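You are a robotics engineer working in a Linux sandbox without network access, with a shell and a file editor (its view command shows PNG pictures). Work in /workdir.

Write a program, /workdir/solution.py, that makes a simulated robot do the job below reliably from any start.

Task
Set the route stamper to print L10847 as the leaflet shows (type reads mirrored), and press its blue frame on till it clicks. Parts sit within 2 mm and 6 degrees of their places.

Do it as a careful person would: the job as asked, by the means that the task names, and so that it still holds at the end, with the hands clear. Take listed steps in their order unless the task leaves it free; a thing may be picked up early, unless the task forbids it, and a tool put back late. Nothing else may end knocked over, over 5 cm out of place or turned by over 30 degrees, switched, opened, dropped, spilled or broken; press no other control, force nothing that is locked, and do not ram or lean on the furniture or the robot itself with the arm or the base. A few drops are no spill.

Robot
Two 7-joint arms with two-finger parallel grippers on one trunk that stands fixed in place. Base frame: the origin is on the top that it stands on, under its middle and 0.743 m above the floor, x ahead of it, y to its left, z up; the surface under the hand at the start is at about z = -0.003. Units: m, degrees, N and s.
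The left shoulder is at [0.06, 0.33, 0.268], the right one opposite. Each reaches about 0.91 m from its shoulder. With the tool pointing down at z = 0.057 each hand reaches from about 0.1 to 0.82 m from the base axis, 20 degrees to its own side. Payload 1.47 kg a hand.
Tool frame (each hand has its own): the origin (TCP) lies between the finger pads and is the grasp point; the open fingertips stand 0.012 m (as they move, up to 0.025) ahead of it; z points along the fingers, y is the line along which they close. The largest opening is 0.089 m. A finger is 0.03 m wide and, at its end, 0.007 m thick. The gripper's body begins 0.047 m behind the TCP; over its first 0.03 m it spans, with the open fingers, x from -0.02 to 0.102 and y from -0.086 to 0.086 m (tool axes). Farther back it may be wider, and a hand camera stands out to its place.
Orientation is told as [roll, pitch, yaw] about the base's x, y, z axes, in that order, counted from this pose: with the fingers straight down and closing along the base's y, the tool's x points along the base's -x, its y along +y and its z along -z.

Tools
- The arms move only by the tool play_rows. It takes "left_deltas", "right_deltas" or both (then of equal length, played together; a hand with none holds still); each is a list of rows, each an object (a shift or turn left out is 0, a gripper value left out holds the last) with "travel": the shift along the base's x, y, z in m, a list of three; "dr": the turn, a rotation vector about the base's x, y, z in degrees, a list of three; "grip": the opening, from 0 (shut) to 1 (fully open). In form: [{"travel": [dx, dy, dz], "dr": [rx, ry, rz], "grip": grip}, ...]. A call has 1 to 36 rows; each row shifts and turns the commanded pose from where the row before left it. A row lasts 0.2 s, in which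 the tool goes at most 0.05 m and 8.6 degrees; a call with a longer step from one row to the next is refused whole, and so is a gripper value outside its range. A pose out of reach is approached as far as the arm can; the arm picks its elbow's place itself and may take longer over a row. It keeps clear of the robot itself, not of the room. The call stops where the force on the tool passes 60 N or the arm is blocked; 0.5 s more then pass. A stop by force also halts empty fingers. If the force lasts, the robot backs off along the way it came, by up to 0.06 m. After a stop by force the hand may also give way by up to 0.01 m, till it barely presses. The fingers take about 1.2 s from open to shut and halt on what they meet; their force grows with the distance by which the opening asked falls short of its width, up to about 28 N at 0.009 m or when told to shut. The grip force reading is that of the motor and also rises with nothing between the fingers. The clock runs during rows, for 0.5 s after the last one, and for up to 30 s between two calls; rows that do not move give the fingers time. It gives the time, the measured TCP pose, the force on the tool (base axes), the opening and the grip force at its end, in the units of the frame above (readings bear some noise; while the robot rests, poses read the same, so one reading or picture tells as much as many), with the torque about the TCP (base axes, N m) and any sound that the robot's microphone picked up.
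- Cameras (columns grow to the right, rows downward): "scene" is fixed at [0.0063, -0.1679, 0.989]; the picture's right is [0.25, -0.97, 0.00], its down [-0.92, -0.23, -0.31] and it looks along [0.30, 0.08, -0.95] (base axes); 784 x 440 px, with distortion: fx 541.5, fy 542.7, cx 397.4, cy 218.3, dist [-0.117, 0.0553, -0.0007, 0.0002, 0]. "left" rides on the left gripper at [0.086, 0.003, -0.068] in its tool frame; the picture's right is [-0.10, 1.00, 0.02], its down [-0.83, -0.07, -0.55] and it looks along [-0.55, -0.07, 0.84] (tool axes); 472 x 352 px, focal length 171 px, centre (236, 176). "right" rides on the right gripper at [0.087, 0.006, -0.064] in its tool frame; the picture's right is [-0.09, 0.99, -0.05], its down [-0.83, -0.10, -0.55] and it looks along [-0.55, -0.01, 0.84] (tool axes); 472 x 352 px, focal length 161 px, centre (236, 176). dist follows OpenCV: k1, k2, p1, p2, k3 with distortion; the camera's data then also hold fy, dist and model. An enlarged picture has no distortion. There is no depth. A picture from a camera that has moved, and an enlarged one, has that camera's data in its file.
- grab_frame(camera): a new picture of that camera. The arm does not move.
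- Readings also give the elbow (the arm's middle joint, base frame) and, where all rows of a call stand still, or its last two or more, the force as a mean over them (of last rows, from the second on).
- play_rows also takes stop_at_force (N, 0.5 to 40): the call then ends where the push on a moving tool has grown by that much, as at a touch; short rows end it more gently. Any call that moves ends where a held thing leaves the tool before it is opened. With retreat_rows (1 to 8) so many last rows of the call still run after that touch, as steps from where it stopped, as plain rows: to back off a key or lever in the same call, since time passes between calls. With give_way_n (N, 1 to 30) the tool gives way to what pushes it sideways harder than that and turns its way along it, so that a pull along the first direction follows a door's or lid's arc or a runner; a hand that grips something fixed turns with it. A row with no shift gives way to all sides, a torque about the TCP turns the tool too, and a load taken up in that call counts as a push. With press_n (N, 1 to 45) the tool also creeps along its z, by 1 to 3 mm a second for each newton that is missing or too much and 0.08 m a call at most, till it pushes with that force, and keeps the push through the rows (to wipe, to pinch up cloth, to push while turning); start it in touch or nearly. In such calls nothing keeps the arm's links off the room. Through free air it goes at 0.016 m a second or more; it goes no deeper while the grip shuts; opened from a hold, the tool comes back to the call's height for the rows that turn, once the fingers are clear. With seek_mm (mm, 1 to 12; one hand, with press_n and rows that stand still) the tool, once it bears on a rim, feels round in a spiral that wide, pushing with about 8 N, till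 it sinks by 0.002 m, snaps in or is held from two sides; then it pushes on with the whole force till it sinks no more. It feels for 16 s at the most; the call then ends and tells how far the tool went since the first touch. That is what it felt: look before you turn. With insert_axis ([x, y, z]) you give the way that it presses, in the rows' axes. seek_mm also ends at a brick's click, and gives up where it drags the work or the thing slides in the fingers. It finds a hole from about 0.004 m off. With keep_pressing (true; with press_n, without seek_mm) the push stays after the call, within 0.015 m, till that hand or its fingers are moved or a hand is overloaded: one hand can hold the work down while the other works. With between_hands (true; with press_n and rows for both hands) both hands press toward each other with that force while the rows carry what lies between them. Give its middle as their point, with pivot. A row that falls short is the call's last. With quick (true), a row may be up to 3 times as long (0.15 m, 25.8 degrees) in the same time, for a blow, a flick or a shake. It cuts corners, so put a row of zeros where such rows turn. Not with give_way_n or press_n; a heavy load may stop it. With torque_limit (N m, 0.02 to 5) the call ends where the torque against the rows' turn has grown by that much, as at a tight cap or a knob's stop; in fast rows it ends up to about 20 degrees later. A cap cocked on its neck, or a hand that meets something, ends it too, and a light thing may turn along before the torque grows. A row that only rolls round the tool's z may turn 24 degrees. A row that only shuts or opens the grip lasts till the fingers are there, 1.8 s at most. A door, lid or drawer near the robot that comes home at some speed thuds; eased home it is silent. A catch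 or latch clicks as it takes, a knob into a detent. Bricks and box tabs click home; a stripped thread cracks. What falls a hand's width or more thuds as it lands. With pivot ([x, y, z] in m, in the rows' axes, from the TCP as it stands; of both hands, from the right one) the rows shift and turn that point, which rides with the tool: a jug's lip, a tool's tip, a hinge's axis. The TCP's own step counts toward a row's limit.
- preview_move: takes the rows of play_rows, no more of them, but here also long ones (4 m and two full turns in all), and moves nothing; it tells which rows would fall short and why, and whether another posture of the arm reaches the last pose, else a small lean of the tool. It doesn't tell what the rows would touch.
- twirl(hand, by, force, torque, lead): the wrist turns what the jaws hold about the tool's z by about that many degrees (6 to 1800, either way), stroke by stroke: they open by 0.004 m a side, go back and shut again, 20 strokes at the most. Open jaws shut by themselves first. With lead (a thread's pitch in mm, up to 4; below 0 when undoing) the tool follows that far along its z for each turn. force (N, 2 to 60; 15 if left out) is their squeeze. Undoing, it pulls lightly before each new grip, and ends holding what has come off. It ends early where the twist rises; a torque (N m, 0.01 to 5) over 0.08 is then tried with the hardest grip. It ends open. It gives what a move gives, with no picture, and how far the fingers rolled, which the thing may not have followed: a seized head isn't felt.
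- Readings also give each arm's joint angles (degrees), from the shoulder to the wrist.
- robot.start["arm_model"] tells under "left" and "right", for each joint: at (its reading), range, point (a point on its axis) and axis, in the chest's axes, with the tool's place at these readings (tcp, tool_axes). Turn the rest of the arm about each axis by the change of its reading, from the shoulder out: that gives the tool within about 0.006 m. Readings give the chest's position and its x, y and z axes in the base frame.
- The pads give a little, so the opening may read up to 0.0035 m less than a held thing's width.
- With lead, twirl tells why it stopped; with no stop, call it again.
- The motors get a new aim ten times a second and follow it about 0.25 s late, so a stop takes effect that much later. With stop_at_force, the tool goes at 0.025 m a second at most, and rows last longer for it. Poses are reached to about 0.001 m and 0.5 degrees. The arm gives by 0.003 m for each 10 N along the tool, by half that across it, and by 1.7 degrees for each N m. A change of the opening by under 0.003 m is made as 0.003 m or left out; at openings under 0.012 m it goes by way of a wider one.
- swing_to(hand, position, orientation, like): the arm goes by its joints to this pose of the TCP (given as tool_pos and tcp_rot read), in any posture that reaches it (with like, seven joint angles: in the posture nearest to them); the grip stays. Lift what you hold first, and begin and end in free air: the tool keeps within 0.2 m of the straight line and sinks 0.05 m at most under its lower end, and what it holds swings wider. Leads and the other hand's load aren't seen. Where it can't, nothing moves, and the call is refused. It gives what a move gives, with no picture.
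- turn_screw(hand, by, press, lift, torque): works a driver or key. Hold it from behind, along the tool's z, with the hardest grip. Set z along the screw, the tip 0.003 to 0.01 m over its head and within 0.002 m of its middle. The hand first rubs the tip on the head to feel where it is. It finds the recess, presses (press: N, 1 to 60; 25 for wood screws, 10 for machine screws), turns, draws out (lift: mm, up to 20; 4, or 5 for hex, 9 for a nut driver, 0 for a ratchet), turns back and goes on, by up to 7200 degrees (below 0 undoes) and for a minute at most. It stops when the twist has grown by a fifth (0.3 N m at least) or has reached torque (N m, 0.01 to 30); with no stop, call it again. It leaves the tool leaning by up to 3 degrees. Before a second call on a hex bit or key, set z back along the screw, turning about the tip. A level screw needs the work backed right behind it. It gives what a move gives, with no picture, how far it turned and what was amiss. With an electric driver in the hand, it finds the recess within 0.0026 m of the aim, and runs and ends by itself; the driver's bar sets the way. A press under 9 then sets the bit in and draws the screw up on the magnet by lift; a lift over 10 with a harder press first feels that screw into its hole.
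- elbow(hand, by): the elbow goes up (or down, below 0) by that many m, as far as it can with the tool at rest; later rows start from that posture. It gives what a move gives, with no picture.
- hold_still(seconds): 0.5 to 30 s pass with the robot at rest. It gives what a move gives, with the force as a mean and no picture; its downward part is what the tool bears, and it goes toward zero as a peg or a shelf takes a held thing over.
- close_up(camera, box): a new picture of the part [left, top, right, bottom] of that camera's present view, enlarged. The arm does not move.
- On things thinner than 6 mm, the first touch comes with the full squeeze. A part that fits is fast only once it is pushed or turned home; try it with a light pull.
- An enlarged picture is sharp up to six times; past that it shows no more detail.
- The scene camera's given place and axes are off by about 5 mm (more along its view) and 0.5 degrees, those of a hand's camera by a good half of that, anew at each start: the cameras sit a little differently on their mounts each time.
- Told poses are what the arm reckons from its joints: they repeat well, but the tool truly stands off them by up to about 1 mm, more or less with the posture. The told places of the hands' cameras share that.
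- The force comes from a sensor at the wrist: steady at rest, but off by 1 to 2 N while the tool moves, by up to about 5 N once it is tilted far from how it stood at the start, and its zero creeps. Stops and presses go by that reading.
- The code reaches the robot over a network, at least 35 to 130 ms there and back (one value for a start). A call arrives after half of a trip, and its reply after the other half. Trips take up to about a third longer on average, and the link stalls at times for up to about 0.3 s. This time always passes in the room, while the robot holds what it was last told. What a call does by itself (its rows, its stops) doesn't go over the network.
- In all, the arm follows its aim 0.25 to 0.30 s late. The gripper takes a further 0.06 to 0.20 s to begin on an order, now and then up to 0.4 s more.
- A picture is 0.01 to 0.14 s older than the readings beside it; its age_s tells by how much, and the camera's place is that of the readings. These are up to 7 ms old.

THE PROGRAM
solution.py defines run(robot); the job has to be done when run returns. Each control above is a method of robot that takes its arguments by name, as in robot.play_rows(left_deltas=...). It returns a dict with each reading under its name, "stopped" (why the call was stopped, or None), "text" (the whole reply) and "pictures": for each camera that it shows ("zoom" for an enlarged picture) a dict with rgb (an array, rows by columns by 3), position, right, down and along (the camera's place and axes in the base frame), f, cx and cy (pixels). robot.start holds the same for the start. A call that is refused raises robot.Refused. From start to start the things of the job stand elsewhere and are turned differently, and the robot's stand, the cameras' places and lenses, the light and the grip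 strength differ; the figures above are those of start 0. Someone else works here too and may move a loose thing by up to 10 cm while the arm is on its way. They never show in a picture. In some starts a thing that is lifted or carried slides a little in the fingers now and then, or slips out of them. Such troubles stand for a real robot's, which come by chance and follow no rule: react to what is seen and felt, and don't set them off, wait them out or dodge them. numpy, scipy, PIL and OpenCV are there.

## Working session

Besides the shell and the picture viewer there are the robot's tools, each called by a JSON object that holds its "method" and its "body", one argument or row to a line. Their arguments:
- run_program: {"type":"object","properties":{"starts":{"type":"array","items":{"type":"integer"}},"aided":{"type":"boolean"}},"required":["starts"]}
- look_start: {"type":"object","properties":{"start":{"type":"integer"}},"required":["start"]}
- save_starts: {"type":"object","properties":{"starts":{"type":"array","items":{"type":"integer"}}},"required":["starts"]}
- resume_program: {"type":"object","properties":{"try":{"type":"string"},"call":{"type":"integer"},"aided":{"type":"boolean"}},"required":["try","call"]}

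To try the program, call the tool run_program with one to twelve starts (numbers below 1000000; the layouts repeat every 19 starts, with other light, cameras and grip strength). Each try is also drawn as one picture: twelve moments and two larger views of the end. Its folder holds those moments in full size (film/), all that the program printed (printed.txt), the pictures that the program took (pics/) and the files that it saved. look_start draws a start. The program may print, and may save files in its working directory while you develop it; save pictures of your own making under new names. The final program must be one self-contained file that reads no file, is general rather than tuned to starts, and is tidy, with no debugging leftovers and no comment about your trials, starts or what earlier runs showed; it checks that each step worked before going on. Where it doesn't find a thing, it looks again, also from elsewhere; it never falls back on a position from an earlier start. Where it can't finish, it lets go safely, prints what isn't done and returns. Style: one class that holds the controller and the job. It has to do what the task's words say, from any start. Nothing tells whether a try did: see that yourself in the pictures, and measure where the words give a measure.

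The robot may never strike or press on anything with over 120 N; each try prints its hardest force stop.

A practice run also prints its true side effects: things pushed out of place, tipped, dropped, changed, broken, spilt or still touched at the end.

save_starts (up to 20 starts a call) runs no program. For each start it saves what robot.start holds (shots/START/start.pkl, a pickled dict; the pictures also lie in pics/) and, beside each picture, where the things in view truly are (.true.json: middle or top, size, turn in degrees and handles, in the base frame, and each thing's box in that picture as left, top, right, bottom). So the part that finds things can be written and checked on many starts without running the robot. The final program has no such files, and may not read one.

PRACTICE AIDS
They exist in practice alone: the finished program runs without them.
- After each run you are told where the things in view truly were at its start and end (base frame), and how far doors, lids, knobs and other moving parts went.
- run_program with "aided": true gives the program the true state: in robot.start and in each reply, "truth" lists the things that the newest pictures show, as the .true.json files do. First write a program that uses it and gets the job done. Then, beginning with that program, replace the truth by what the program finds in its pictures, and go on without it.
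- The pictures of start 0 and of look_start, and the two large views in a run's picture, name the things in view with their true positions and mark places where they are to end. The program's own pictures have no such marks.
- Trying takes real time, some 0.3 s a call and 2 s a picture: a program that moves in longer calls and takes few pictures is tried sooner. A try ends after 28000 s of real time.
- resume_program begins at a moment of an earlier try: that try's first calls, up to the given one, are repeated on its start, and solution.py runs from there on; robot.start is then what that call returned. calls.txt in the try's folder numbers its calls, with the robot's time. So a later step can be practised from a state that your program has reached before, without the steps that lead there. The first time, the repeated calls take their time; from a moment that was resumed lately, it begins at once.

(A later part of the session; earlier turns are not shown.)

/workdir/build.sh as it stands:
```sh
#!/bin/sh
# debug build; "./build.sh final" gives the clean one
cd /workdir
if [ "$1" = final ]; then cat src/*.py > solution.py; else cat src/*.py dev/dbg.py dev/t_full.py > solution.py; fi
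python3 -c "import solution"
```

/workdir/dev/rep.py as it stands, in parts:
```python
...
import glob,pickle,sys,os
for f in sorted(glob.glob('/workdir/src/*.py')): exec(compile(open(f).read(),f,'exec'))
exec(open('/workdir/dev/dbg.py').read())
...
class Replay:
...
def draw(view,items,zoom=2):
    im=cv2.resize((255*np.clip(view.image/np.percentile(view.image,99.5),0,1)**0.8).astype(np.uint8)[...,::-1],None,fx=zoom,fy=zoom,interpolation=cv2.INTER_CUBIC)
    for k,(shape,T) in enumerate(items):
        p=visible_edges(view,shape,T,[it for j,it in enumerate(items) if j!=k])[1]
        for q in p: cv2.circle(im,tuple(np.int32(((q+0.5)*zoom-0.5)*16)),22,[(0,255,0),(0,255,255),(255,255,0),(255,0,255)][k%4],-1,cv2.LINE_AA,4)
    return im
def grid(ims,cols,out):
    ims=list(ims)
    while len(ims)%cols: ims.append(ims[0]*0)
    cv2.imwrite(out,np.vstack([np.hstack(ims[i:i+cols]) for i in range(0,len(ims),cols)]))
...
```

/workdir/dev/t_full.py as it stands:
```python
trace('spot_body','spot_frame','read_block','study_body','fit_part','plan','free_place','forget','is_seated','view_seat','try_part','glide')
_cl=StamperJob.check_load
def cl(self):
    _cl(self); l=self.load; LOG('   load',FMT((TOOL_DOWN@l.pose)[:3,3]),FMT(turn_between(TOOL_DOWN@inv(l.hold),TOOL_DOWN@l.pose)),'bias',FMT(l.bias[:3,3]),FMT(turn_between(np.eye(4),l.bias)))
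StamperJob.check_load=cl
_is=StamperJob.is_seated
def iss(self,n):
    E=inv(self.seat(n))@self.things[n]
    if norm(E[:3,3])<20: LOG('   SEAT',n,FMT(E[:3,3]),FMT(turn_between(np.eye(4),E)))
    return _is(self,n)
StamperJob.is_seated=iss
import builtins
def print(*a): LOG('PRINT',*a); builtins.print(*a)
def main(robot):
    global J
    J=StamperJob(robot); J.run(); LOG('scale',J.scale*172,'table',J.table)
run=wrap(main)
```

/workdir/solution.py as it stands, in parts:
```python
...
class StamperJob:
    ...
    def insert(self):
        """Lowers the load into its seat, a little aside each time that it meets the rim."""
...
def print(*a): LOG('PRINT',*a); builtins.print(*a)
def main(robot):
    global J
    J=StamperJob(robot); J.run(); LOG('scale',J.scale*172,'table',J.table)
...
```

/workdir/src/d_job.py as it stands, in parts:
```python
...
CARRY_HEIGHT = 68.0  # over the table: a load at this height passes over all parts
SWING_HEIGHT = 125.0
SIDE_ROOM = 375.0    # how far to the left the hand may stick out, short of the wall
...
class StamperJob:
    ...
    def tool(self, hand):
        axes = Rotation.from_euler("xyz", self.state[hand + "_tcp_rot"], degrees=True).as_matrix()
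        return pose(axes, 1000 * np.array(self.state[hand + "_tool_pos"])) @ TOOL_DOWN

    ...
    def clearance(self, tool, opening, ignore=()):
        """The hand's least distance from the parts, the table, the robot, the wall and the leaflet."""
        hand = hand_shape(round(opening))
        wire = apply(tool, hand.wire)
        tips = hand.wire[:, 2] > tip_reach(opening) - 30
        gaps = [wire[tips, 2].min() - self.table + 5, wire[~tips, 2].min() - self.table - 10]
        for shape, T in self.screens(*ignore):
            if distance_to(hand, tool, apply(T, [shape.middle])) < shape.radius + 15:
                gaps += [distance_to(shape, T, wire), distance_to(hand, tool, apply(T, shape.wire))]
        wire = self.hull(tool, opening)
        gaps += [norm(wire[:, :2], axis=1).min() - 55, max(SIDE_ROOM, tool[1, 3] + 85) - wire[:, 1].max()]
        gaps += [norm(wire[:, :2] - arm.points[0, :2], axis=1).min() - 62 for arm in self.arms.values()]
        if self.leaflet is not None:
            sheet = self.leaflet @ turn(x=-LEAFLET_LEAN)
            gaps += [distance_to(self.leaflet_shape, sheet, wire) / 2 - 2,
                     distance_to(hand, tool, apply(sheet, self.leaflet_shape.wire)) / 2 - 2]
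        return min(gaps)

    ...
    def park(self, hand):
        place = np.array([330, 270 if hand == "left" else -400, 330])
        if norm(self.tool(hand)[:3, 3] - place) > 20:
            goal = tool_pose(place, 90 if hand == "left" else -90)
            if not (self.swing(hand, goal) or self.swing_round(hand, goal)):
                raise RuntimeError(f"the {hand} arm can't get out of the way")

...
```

```bash
cd /workdir && python3 - <<'EOF'
s=open('src/d_job.py').read()
s=s.replace("""        gaps += [norm(wire[:, :2], axis=1).min() - 55, max(SIDE_ROOM, tool[1, 3] + 85) - wire[:, 1].max()]
""","""        gaps += [norm(wire[:, :2], axis=1).min() - 55,
                 max(SIDE_ROOM, tool[1, 3] + 72 + opening / 3) - wire[:, 1].max()]
""").replace('330, 270 if','330, 250 if')
open('src/d_job.py','w').write(s)
EOF
./build.sh
```

```text
(no output)
```

{"method": "run_program", "body": {
  "starts": [3],
  "aided": true
}}

```text
start 3: the program ran to its end; ended at 51 s after 61 calls; force stops 0; side effects: none; picture: runs/009_start3/film.png
truly, at the start (base frame, m): route stamper body middle [0.325, -0.055, 0.019], turned -95.0 degrees; figure four type block middle [0.215, 0.224, 0.02], turned 148.0 degrees; figure zero type block middle [0.226, 0.084, 0.02], turned 16.0 degrees; figure seven type block middle [0.299, 0.241, 0.02], turned 83.0 degrees; figure one type block middle [0.317, 0.174, 0.02], turned 90.0 degrees; letter l type block middle [0.4, 0.251, 0.02], turned 52.0 degrees; figure eight type block middle [0.414, 0.117, 0.02], turned -64.0 degrees; blue locking frame middle [0.324, -0.272, 0.018], turned -88.0 degrees; figure three type block middle [0.384, 0.187, 0.02], turned -81.0 degrees; type board middle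 [0.308, 0.176, 0.001], turned -81.0 degrees; route stamper leaflet middle [0.566, 0.02, 0.129], turned -81.0 degrees; figure six type block middle [0.317, 0.123, 0.02], turned -84.0 degrees; letter h type block middle [0.233, 0.164, 0.02], turned -81.0 degrees; frame rest middle [0.324, -0.272, 0.005], turned -88.0 degrees
truly, at the end (base frame, m): route stamper body middle [0.325, -0.055, 0.019], turned -95.0 degrees; figure four type block middle [0.215, 0.224, 0.02], turned 148.0 degrees; figure zero type block middle [0.226, 0.084, 0.02], turned 16.0 degrees; figure seven type block middle [0.299, 0.241, 0.02], turned 83.0 degrees; figure one type block middle [0.317, 0.174, 0.02], turned 90.0 degrees; letter l type block middle [0.4, 0.251, 0.02], turned 52.0 degrees; figure eight type block middle [0.414, 0.117, 0.02], turned -64.0 degrees; blue locking frame middle [0.324, -0.272, 0.018], turned -88.0 degrees; figure three type block middle [0.384, 0.187, 0.02], turned -81.0 degrees; type board middle [0.308, 0.176, 0.001], turned -81.0 degrees; figure six type block middle [0.317, 0.123, 0.02], turned -84.0 degrees; letter h type block middle [0.233, 0.164, 0.02], turned -81.0 degrees; route stamper leaflet middle [0.566, 0.02, 0.129], turned -81.0 degrees; frame rest middle [0.324, -0.272, 0.005], turned -88.0 degrees; small orange t-shirt middle [0.644, -0.408, 0.026], its own corners (two of the hem, then the upper outer ends) [[0.648, -0.484, -0.002], [0.618, -0.437, -0.002], [0.661, -0.358, -0.002], [0.727, -0.423, -0.002]], the middle of its top edge [0.607, -0.341, 0.003], 21% lying open
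e)
                         ~~~~~^^
  File "solution.py", line 1452, in run
    self.set_part(name)
    ~~~~~~~~~~~~~^^^^^^
  File "solution.py", line 1440, in set_part
    if self.try_part(name):
       ~~~~~~~~~~~~~^^^^^^
  File "solution.py", line 1494, in g
    o=f(self,*a,**k); LOG(n,*[x for x in a if isinstance(x,str)],'->',FMT(o)); return o
  File "solution.py", line 1422, in try_part
    self.pick(name)
    ~~~~~~~~~^^^^^^
  File "solution.py", line 1289, in pick
    self.grip(hand, plan.width - SQUEEZE)
                                 ^^^^^^^
NameError: name 'SQUEEZE' is not defined
```

```bash
cd /workdir && sed -i 's/^SWING_HEIGHT = 125.0/SWING_HEIGHT = 125.0\nSQUEEZE = 10.0       # how far the opening asked falls short of a part'"'"'s width/' src/d_job.py && cat > dev/names.py <<'EOF'
import dis,builtins,sys,re
sys.path.insert(0,'/workdir'); import solution
src=open('/workdir/solution.py').read()
def walk(c):
    for i in dis.get_instructions(c):
        if i.opname=='LOAD_GLOBAL' and not hasattr(solution,i.argval) and not hasattr(builtins,i.argval) and i.argval!='J': print('UNDEFINED',i.argval,c.co_name)
    for k in c.co_consts:
        if hasattr(k,'co_code'): walk(k)
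walk(compile(src,'s','exec'))
for a in set(re.findall(r'self\.(\w+)\(',src)):
    if not hasattr(solution.StamperJob,a): print('NO METHOD',a)
EOF
sed -i 's/python3 -c "import solution"/python3 dev\/names.py/' build.sh && ./build.sh
```

```text
(no output)
```

{"method": "run_program", "body": {
  "starts": [3],
  "aided": true
}}

```text
start 3: the program ran to its end; ended at 368 s after 271 calls; force stops 0; side effects: none; picture: runs/010_start3/film.png
truly, at the start (base frame, m): route stamper body middle [0.325, -0.055, 0.019], turned -95.0 degrees; figure four type block middle [0.215, 0.224, 0.02], turned 148.0 degrees; figure zero type block middle [0.226, 0.084, 0.02], turned 16.0 degrees; figure seven type block middle [0.299, 0.241, 0.02], turned 83.0 degrees; figure one type block middle [0.317, 0.174, 0.02], turned 90.0 degrees; letter l type block middle [0.4, 0.251, 0.02], turned 52.0 degrees; figure eight type block middle [0.414, 0.117, 0.02], turned -64.0 degrees; blue locking frame middle [0.324, -0.272, 0.018], turned -88.0 degrees; figure three type block middle [0.384, 0.187, 0.02], turned -81.0 degrees; type board middle [0.308, 0.176, 0.001], turned -81.0 degrees; route stamper leaflet middle [0.566, 0.02, 0.129], turned -81.0 degrees; figure six type block middle [0.317, 0.123, 0.02], turned -84.0 degrees; letter h type block middle [0.233, 0.164, 0.02], turned -81.0 degrees; frame rest middle [0.324, -0.272, 0.005], turned -88.0 degrees
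truly, at the end (base frame, m): route stamper body middle [0.325, -0.057, 0.019], turned -95.0 degrees; figure four type block middle [0.215, 0.224, 0.02], turned 148.0 degrees; figure zero type block middle [0.24, -0.01, 0.012], turned 60.0 degrees; figure seven type block middle [0.299, 0.241, 0.02], turned 83.0 degrees; figure one type block middle [0.322, -0.09, 0.035], turned -95.0 degrees; letter l type block middle [0.32, -0.112, 0.035], turned -95.0 degrees; figure eight type block middle [0.414, 0.117, 0.02], turned -64.0 degrees; blue locking frame middle [0.324, -0.272, 0.018], turned -88.0 degrees; figure six type block middle [0.317, 0.123, 0.02], turned -84.0 degrees; letter h type block middle [0.233, 0.164, 0.02], turned -81.0 degrees; type board middle [0.308, 0.176, 0.001], turned -81.0 degrees; figure three type block middle [0.384, 0.187, 0.02], turned -81.0 degrees; frame rest middle [0.324, -0.272, 0.005], turned -88.0 degrees; route stamper leaflet middle [0.566, 0.02, 0.129], turned -81.0 degrees; small orange t-shirt middle [0.644, -0.408, 0.026], its own corners (two of the hem, then the upper outer ends) [[0.648, -0.484, -0.002], [0.618, -0.437, -0.002], [0.661, -0.358, -0.002], [0.727, -0.423, -0.002]], the middle of its top edge [0.607, -0.341, 0.003], 21% lying open
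Setback with block 0: it has shifted in the fingers.
Setback with block 0: it has shifted in the fingers.
Setback with block 0: it has shifted in the fingers.
Setback with block 0: it has shifted in the fingers.
Setback with block 0: it has shifted in the fingers.
Setback with block 0: it has shifted in the fingers.
Setback with block 0: it has shifted in the fingers.
Setback with block 0: it has shifted in the fingers.
Setback with block 0: it has shifted in the fingers.
Setback with block 0: it has shifted in the fingers.
Stopped: block 0 could not be set. Not set: block 0, block 8, block 4, block 7, the frame.
```

```bash
cd /workdir && cat > dev/lg.sh <<'EOF'
#!/bin/sh
# compact log: lg.sh run from to
sed -n "${2:-1},${3:-9999}p" /workdir/runs/$1*/log.txt | sed -e 's/play_rows/rows/; s/swing_to/swing/; s/, /,/g; s/coloured/c/; s/matched/m/; s/pose://; s/  */ /g; s/fit_part/fit/; s/overlap/o/' | cut -c1-${W:-210}
EOF
chmod +x dev/lg.sh; dev/lg.sh 010 | grep -n "" | sed -n '1,135p' | grep -v "read_block\|swing\|glide"
```

```text
1: fit [[-0.8,1.47,0.04,0.23,-0.05,0.12],0.82,0.82]
4:spot_body right -> (326.8,-54.1,27.0) yaw -95.0 tilt 0.0
7: [14] rows right 10.3 [0.3555,-0.0752,0.1126] [0.0,0.1,-23.8] [39,-5,2,143,0,42,-116] F [-0.1,0.0,-0.1] w 0.0888 
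8: [16] rows right 11.4 [0.3563,-0.0744,0.137] [0.1,0.1,-23.8] [39,-7,2,141,0,46,-116] F [0.3,0.5,-0.1] w 0.0888 
10: [18] rows right 15.3 [0.3063,-0.0838,0.1126] [0.1,0.0,-114.2] [45,-12,0,151,0,41,-21] F [0.0,-0.1,0.0] w 0.0888 
11: fit [[-0.0,-0.0,-0.0,0.04,-0.01,0.01,-1.39,-0.83,6.16,0.02,-2.01],0.62,0.65]
12: fit [[0.14,-0.11,0.54,0.26,-0.04,-0.2,-0.45,-0.66,-0.15,0.27,-0.13],0.67,0.73]
13:study_body right -> True
14: [20] rows right 17.4 [0.3061,-0.0838,0.133] [0.2,0.1,-114.2] [45,-15,0,150,0,45,-21] F [0.1,0.0,0.0] w 0.0888 
16:spot_frame right -> (325.5,-271.6,10.6) yaw -87.4 tilt 9.0
17: fit [[2.12,-0.36,2.0,-0.14,0.0,-0.23],0.95,0.95]
21: [32] rows left 27.7 [0.3689,-0.0398,0.1179] [-0.1,-0.2,14.4] [47,10,4,124,-1,46,-115] F [0.2,0.1,0.2] w 0.0888 
22: [34] rows left 28.7 [0.3687,-0.0406,0.1328] [-0.1,-0.2,14.4] [47,9,4,123,-1,48,-115] F [0.3,0.1,-0.1] w 0.0888 
24: [36] rows left 32.7 [0.3099,-0.0114,0.1181] [0.0,0.0,104.6] [50,1,4,136,0,43,-22] F [0.2,0.3,0.0] w 0.0888 
25: fit [[0.01,-0.02,-0.0,0.02,0.1,0.01,-0.37,-0.28,0.98,-0.46,-0.2],0.65,0.65]
26: fit [[-0.38,-1.48,-0.53,-0.12,0.15,-0.63,0.35,0.35,0.01,0.59,0.17],0.81,0.81]
27:study_body left -> True
28: [38] rows left 34.8 [0.3101,-0.0115,0.1341] [0.0,0.0,104.6] [50,-1,4,135,0,46,-22] F [0.3,0.1,-0.1] w 0.0888 
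39:is_seated L -> False
40:plan L -> {hold:(-5.3,0.0,40.4) yaw 180.0 tilt 180.0 width:24.36 cost:0.45 hand:left name:L}
42: [54] rows left 43.6 [0.3944,0.2465,0.0825] [-0.4,-0.2,52.4] [14,-9,0,154,0,34,-113] F [0.2,0.2,0.2] w 0.0888 
43:fit L -> {(399.7,251.1,5.6) yaw 52.7 tilt 0.4 c:0.83 m:0.80}
44:fit L -> {(399.7,251.1,5.4) yaw 52.7 tilt 0.0 c:0.90 m:0.78}
45:plan L -> {hold:(-5.3,0.0,40.4) yaw 180.0 tilt 180.0 width:24.36 cost:0.45 hand:left name:L}
46: [57] rows left 46.3 [0.3944,0.2465,0.0826] [-0.4,-0.2,52.4] [14,-9,0,154,0,34,-113] F [0.2,0.0,0.0] w 0.0357 
47: [58] rows left 47.6 [0.3966,0.2471,0.0888] [0.0,0.0,52.4] [14,-9,-1,153,0,36,-114] F [0.1,0.1,0.3] w 0.0357 
48: [59] rows left 50.9 [0.397,0.247,0.0459] [0.0,0.0,52.9] [14,-1,0,154,0,27,-113] F [0.3,0.1,0.3] w 0.0357 
49:fit L -> {(399.8,251.1,5.1) yaw 53.0 tilt 0.2 c:0.94 m:0.83}
50:fit L -> {(399.8,251.1,5.1) yaw 52.9 tilt 0.0 c:0.93 m:0.83}
51: [61] rows left 53.1 [0.397,0.247,0.046] [0.0,0.0,52.9] [14,-1,0,154,0,27,-113] F [0.1,0.0,0.6] w 0.0243 
52:fit L -> {(400.3,251.5,4.0) yaw 53.3 tilt 2.2 c:0.87 m:0.85}
53: load [5.8,-0.3,-41.72] [0.1,2.08,0.32] bias [0.0,0.0,0.0] [0.0,0.0,0.0]
54: [63] rows left 55.0 [0.3962,0.2474,0.1066] [0.0,0.0,52.9] [14,-12,0,152,0,40,-113] F [0.2,0.3,-0.2] w 0.0243 
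55: [64] rows left 61.9 [0.3217,-0.1071,0.1063] [0.1,0.1,-95.0] [38,18,23,117,-9,47,151] F [0.0,0.3,-0.3] w 0.0243 
57:fit L -> {(321.4,-112.7,64.9) yaw -94.6 tilt 1.9 c:0.88 m:0.76}
58: load [4.87,-0.21,-40.81] [0.27,-0.35,0.37] bias [-0.91,-0.0,0.77] [-0.0,-2.08,-0.0]
59:fit body -> {(324.9,-55.7,34.1) yaw -94.7 tilt 0.0 c:0.99 m:0.87}
60:view_seat -> True
61: [68] rows left 63.6 [0.3208,-0.1072,0.0848] [-0.1,0.4,-95.0] [38,20,22,118,-11,44,152] F [0.0,0.4,0.1] w 0.0243 
62:fit L -> {(320.8,-112.1,43.5) yaw -94.4 tilt 1.9 c:0.88 m:0.74}
63: load [4.48,-0.15,-40.39] [0.37,-0.6,0.62] bias [-0.91,-0.0,0.77] [-0.0,-2.08,-0.0]
64:fit body -> {(324.9,-55.3,33.9) yaw -94.6 tilt 0.0 c:1.00 m:0.85}
65:view_seat -> True
66: [72] rows left 65.1 [0.3209,-0.1073,0.0784] [-0.1,0.4,-95.0] [38,21,22,118,-11,43,152] F [0.2,0.1,-0.1] w 0.0243 
67: [73] rows left 67.9 [0.3208,-0.1073,0.0618] [-0.6,0.8,-95.5] [39,23,21,118,-12,42,152] F [0.4,-0.1,0.5] w 0.0243 
68: [74] rows left 69.8 [0.3212,-0.107,0.0615] [-0.6,0.8,-95.0] [39,23,21,118,-12,42,153] F [0.3,0.5,0.0] w 0.0324 
69: [75] rows left 70.8 [0.3207,-0.1065,0.0891] [-0.6,0.8,-95.0] [38,20,22,117,-10,46,151] F [0.4,0.3,-0.4] w 0.0324 
70:fit L -> {(320.8,-112.0,21.3) yaw -94.4 tilt 1.1 c:0.81 m:0.91}
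71:fit L -> {(320.7,-111.5,21.4) yaw -94.5 tilt 0.0 c:0.90 m:0.88}
72: SEAT L [1.38,0.37,0.55] [0.0,-0.0,0.13]
73:is_seated L -> True
74:try_part L -> True
75:is_seated 1 -> False
76:plan 1 -> {hold:(5.3,0.0,40.4) yaw 0.0 tilt 180.0 width:24.36 cost:0.99 hand:left name:1}
77: [77] rows left 72.5 [0.3224,-0.1073,0.1471] [-0.4,0.6,-95.0] [38,14,23,114,-7,54,149] F [0.5,0.2,0.0] w 0.0324 
79: [79] rows left 79.2 [0.312,0.1693,0.0906] [-4.4,-0.1,89.2] [16,-23,21,165,10,34,-64] F [0.0,-0.1,-0.2] w 0.0324 
80:fit 1 -> {(317.1,174.2,4.4) yaw -89.9 tilt 0.7 c:0.95 m:0.89}
81:fit 1 -> {(317.1,174.2,4.7) yaw -90.0 tilt 0.0 c:0.98 m:0.86}
82:plan 1 -> {hold:(5.3,0.0,40.4) yaw 0.0 tilt 180.0 width:24.36 cost:0.69 hand:left name:1}
83: [82] rows left 81.2 [0.3121,0.1693,0.0907] [-4.4,-0.1,89.2] [16,-23,21,165,10,34,-64] F [0.0,0.0,-0.2] w 0.0357 
84: [83] rows left 82.5 [0.3174,0.169,0.0885] [0.0,0.0,89.9] [14,-19,19,161,10,37,-66] F [-0.2,0.3,0.1] w 0.0357 
85: [84] rows left 85.8 [0.3172,0.169,0.0446] [0.0,0.0,89.8] [13,-9,21,163,7,26,-63] F [0.5,0.4,0.2] w 0.0357 
86:fit 1 -> {(317.1,173.6,4.9) yaw -89.9 tilt 0.3 c:1.00 m:0.86}
87:fit 1 -> {(317.2,173.6,4.9) yaw -89.9 tilt 0.0 c:1.00 m:0.85}
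88: [86] rows left 88.0 [0.3172,0.169,0.0447] [0.0,0.0,89.8] [13,-9,21,163,7,26,-63] F [0.2,0.6,0.4] w 0.0243 
89:fit 1 -> {(317.2,174.2,4.2) yaw -89.8 tilt 0.9 c:0.85 m:0.85}
90: load [5.41,-0.39,-40.21] [-0.02,0.73,0.4] bias [0.0,0.0,0.0] [0.0,0.0,0.0]
91: [88] rows left 89.7 [0.3168,0.1691,0.1052] [0.0,0.0,89.9] [15,-22,18,160,10,41,-66] F [0.7,0.2,-0.3] w 0.0243 
92: [89] rows left 95.6 [0.3219,-0.0825,0.1042] [0.3,0.2,-95.1] [19,17,40,122,-16,46,154] F [0.2,0.7,-0.1] w 0.0243 
94:fit 1 -> {(321.7,-88.0,63.6) yaw 85.3 tilt 1.9 c:0.90 m:0.76}
95: load [4.98,-0.27,-40.39] [0.02,0.95,0.46] bias [0.8,-0.0,0.43] [-0.0,0.73,-0.0]
96:fit body -> {(325.3,-57.1,33.9) yaw -94.7 tilt 0.0 c:1.00 m:0.84}
97:view_seat -> True
98: [93] rows left 97.3 [0.3221,-0.0842,0.0842] [-0.2,-0.8,-95.2] [20,20,39,123,-17,42,154] F [0.5,0.4,-0.1] w 0.0243 
99:fit 1 -> {(321.6,-90.2,44.0) yaw 85.4 tilt 0.8 c:0.90 m:0.74}
100: load [4.69,-0.3,-40.13] [0.02,0.87,0.59] bias [0.8,-0.0,0.43] [-0.0,0.73,-0.0]
101:fit body -> {(325.3,-57.3,34.0) yaw -94.7 tilt 0.0 c:1.00 m:0.86}
102:view_seat -> True
103: [97] rows left 98.9 [0.3223,-0.0841,0.078] [-0.2,-0.8,-95.2] [20,20,38,123,-18,42,155] F [0.4,0.2,-0.2] w 0.0243 
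104: [98] rows left 101.6 [0.323,-0.0848,0.0609] [-0.2,-0.8,-95.2] [22,23,36,123,-20,40,156] F [0.5,0.2,-0.1] w 0.0243 
105: [99] rows left 103.4 [0.3231,-0.0847,0.0609] [-0.2,-0.8,-95.2] [22,23,36,123,-20,40,156] F [0.3,0.3,0.1] w 0.0324 
106: [100] rows left 104.5 [0.3225,-0.0845,0.0893] [-0.2,-0.8,-95.2] [20,19,38,123,-16,43,154] F [0.6,0.2,0.1] w 0.0324 
107:fit 1 -> {(322.8,-90.9,20.6) yaw -94.2 tilt 0.8 c:0.99 m:0.90}
108:fit 1 -> {(322.7,-90.5,20.6) yaw -94.4 tilt 0.0 c:0.99 m:0.84}
109: SEAT 1 [0.29,0.11,-0.32] [0.0,-0.0,0.29]
110:is_seated 1 -> True
111:try_part 1 -> True
112:is_seated 0 -> False
113:plan 0 -> {hold:(-5.3,0.0,40.4) yaw 180.0 tilt 180.0 width:24.36 cost:1.05 hand:left name:0}
114: [102] rows left 106.2 [0.3223,-0.0845,0.1467] [-0.1,-0.9,-95.2] [18,12,41,120,-9,51,149] F [0.6,0.1,-0.2] w 0.0324 
116: [104] rows left 110.7 [0.2306,0.0845,0.0892] [-0.1,0.1,-163.4] [8,-28,51,160,32,43,48] F [0.2,0.1,0.1] w 0.0324 
117:fit 0 -> {(226.0,83.1,5.3) yaw -163.3 tilt 0.2 c:0.87 m:0.87}
118:fit 0 -> {(225.9,83.1,5.2) yaw -163.4 tilt 0.0 c:0.88 m:0.87}
119:plan 0 -> {hold:(-5.3,0.0,40.4) yaw 180.0 tilt 180.0 width:24.36 cost:1.08 hand:left name:0}
120: [107] rows left 112.7 [0.2307,0.0846,0.0892] [-0.1,0.1,-163.4] [8,-28,51,160,32,43,48] F [0.3,0.1,0.3] w 0.0357 
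121: [108] rows left 114.0 [0.2307,0.0845,0.0892] [-0.1,0.1,-163.4] [8,-28,51,160,32,43,48] F [0.2,0.0,0.1] w 0.0357 
122: [109] rows left 117.2 [0.2309,0.0846,0.0462] [-0.1,0.1,-163.4] [3,-16,59,162,29,30,51] F [0.4,0.2,0.1] w 0.0357 
123:fit 0 -> {(225.8,83.5,5.2) yaw -163.3 tilt 0.3 c:0.81 m:0.80}
124:fit 0 -> {(225.8,83.5,5.2) yaw -163.4 tilt 0.0 c:0.77 m:0.82}
125: [111] rows left 119.5 [0.231,0.0845,0.0462] [-0.1,0.1,-163.4] [3,-16,59,162,29,30,51] F [0.4,0.3,0.3] w 0.0243 
126:fit 0 -> {(225.6,82.9,4.4) yaw -163.0 tilt 1.4 c:0.64 m:0.76}
127:PRINT Setback with block 0: it has shifted in the fingers.
128: [114] rows left 122.7 [0.2306,0.0844,0.1065] [-0.1,0.1,-163.4] [10,-31,48,159,32,47,48] F [0.7,0.3,-0.3] w 0.0243 
129:free_place -> (244.5,17.4,38.6) yaw -30.0 tilt 179.9
130: [115] rows left 125.8 [0.2455,0.0174,0.1062] [0.1,-0.1,150.3] [10,-13,50,148,15,41,18] F [0.2,0.5,-0.4] w 0.0243 
132: [116] rows left 128.9 [0.2452,0.0172,0.0492] [0.1,-0.1,150.3] [6,1,53,151,-2,28,31] F [0.1,0.2,-0.1] w 0.0243 
133: [117] rows left 131.2 [0.2451,0.017,0.0388] [0.1,-0.1,150.3] [6,4,52,151,-8,27,35] F [0.4,0.3,0.2] w 0.0243 
134: [118] rows left 133.0 [0.2451,0.017,0.0387] [0.1,-0.1,149.8] [6,4,52,151,-8,27,35] F [0.0,0.2,0.6] w 0.0324 
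135: [119] rows left 134.5 [0.245,0.0171,0.0895] [0.1,0.0,149.8] [6,-10,55,149,14,38,19] F [0.6,0.2,-0.3] w 0.0324 
```

```bash
cd /workdir && sed -n '63,65p' runs/010_start3/calls.txt | cut -c1-600; cat > /tmp/t4.py <<'EOF'
exec(open('/workdir/dev/rep.py').read())
r=Replay('runs/010_start3')
C={}
for i,(n,k,o) in enumerate(r.log[:130]):
    if n=='swing_to': h=k['hand']; C[h]=np.array(k['position'])*1000; nr=0
    elif n=='play_rows':
        h='left' if 'left_deltas' in k else 'right'; rows=k[h+'_deltas']; nr=len(rows)
        C[h]=C[h]+1000*np.sum([x.get('travel',[0,0,0]) for x in rows],0)
    else: continue
    if i>50: print(i+1,n[:5],nr,k.get('stop_at_force',''),(np.array(o[h+'_tool_pos'])*1000-C[h]).round(1))
EOF
python3 /tmp/t4.py
```

```text
63 55.0 s play_rows
64 61.9 s play_rows
65 62.0 s close_upTraceback (most recent call last):
  File "/tmp/t4.py", line 1, in <module>
    exec(open('/workdir/dev/rep.py').read())
    ~~~~^^^^^^^^^^^^^^^^^^^^^^^^^^^^^^^^^^^^
  File "<string>", line 3, in <module>
  File "/workdir/src/e_job.py", line 4
    @staticmethod
IndentationError: unexpected indent
```

```bash
cd /workdir && python3 - <<'EOF'
s=open('dev/rep.py').read()
s=s.replace("for f in sorted(glob.glob('/workdir/src/*.py')): exec(compile(open(f).read(),f,'exec'))","open('/tmp/all.py','w').write(''.join(open(f).read() for f in sorted(glob.glob('/workdir/src/*.py')))); exec(compile(open('/tmp/all.py').read(),'/tmp/all.py','exec'))")
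open('dev/rep.py','w').write(s)
EOF
python3 /tmp/t4.py
```

```text
53 swing 0  [-0.4 -0.3 -0. ]
54 play_ 5  [ 0.  -0.3 -0.3]
57 play_ 4  [ 0.  -0.3 -0.2]
58 play_ 3  [ 0.1  0.2 -0.1]
59 play_ 13 5 [ 0.6  0.1 -0. ]
61 play_ 4  [0.6 0.1 0.1]
63 play_ 5  [-0.2  0.5  0.5]
64 play_ 31  [ 0.5 -1.5  0.3]
68 play_ 3  [-0.3 -1.5 -0. ]
72 play_ 2  [-0.3 -1.7  0.2]
73 play_ 10 4 [-0.4 -1.9  0.1]
74 play_ 4  [-0.  -1.6 -0.2]
75 play_ 2  [-0.7 -1.1 -0.3]
77 play_ 3  [ 0.5 -1.8  0.6]
78 swing 0  [0.2 0.  0.1]
79 play_ 5  [-0.5 -0.  -0.3]
82 play_ 4  [-0.4 -0.  -0.2]
83 play_ 3  [ 0.2  0.1 -0.5]
84 play_ 13 5 [ 0.   0.1 -0.7]
86 play_ 4  [ 0.   0.1 -0.6]
88 play_ 4  [-0.4  0.2  0.1]
89 play_ 26  [-1.2  1.2 -0.9]
93 play_ 3  [-1.6  0.5 -0.3]
97 play_ 2  [-1.7  1.2 -0.4]
98 play_ 10 4 [-1.2  0.7 -0.9]
99 play_ 4  [-1.1  0.8 -0.9]
100 play_ 2  [-1.7  1.  -0.6]
102 play_ 3  [-2.   1.  -0.2]
103 swing 0  [-0.2  0.4 -0.2]
104 play_ 5  [-0.4 -0.1 -0. ]
107 play_ 4  [-0.3  0.  -0. ]
108 play_ 3  [-0.3 -0.2  0.3]
109 play_ 13 5 [-0.2 -0.1  0.7]
111 play_ 4  [-0.1 -0.2  0.7]
114 play_ 5  [-0.5 -0.3  0.6]
115 play_ 9  [ 0.7 -0.1  0.3]
116 play_ 12 6 [ 0.6 -0.3  0.9]
117 play_ 8 4 [ 0.7 -0.5  0.6]
118 play_ 4  [ 0.7 -0.5  0.5]
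119 play_ 4  [ 0.5 -0.4  0.7]
120 play_ 3  [ 0.2 -0.2  0.5]
123 play_ 4  [ 0.2 -0.2  0.5]
124 play_ 3  [ 0.2 -0.4  0.8]
125 play_ 15 5 [ 0.4  0.1 -0.5]
127 play_ 4  [ 0.5  0.2 -0.5]
130 play_ 5  [ 0.1 -0.5 -0.1]
```

```bash
cd /workdir && cp -r src src_010 && cat >> dev/rep.py <<'EOF'
def collect(run,method,upto=None):
    """replays the run with its own code and collects calls of a method"""
    import types
    m=types.ModuleType('m'); src=open(glob.glob(f'/workdir/runs/{run}*/solution.py')[0]).read(); exec(src,m.__dict__); m.print=lambda *a:None
    calls=[]; f=getattr(m.StamperJob,method); r=Replay(glob.glob(f'/workdir/runs/{run}*')[0],upto)
    def g(self,*a,**k):
        st=Record(i=r.i,things=dict(self.things),load=self.load and Record(**vars(self.load)),a=a,k=k,job=self,state=dict(self.state),done=list(self.done),out=None); calls.append(st)
        st.out=f(self,*a,**k); return st.out
    setattr(m.StamperJob,method,g)
    try: m.main(r)
    except Stop: pass
    return calls
EOF
cat > /tmp/t5.py <<'EOF'
exec(open('/workdir/dev/rep.py').read())
cs=[c for c in collect('010','fit_part',150) if c.a[1]=='0']
pickle.dump([(c.a[0],c.out.pose,c.job.scale) for c in cs],open('/tmp/zero.pkl','wb'))
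grid([draw(c.a[0][0],[(c.job.shapes['0'],c.out.pose)])[60:660,170:770] for c in [cs[i] for i in (1,3,4,6,8,9)]],3,'v/a.png')
EOF
python3 /tmp/t5.py
```

```text
(no output)
```

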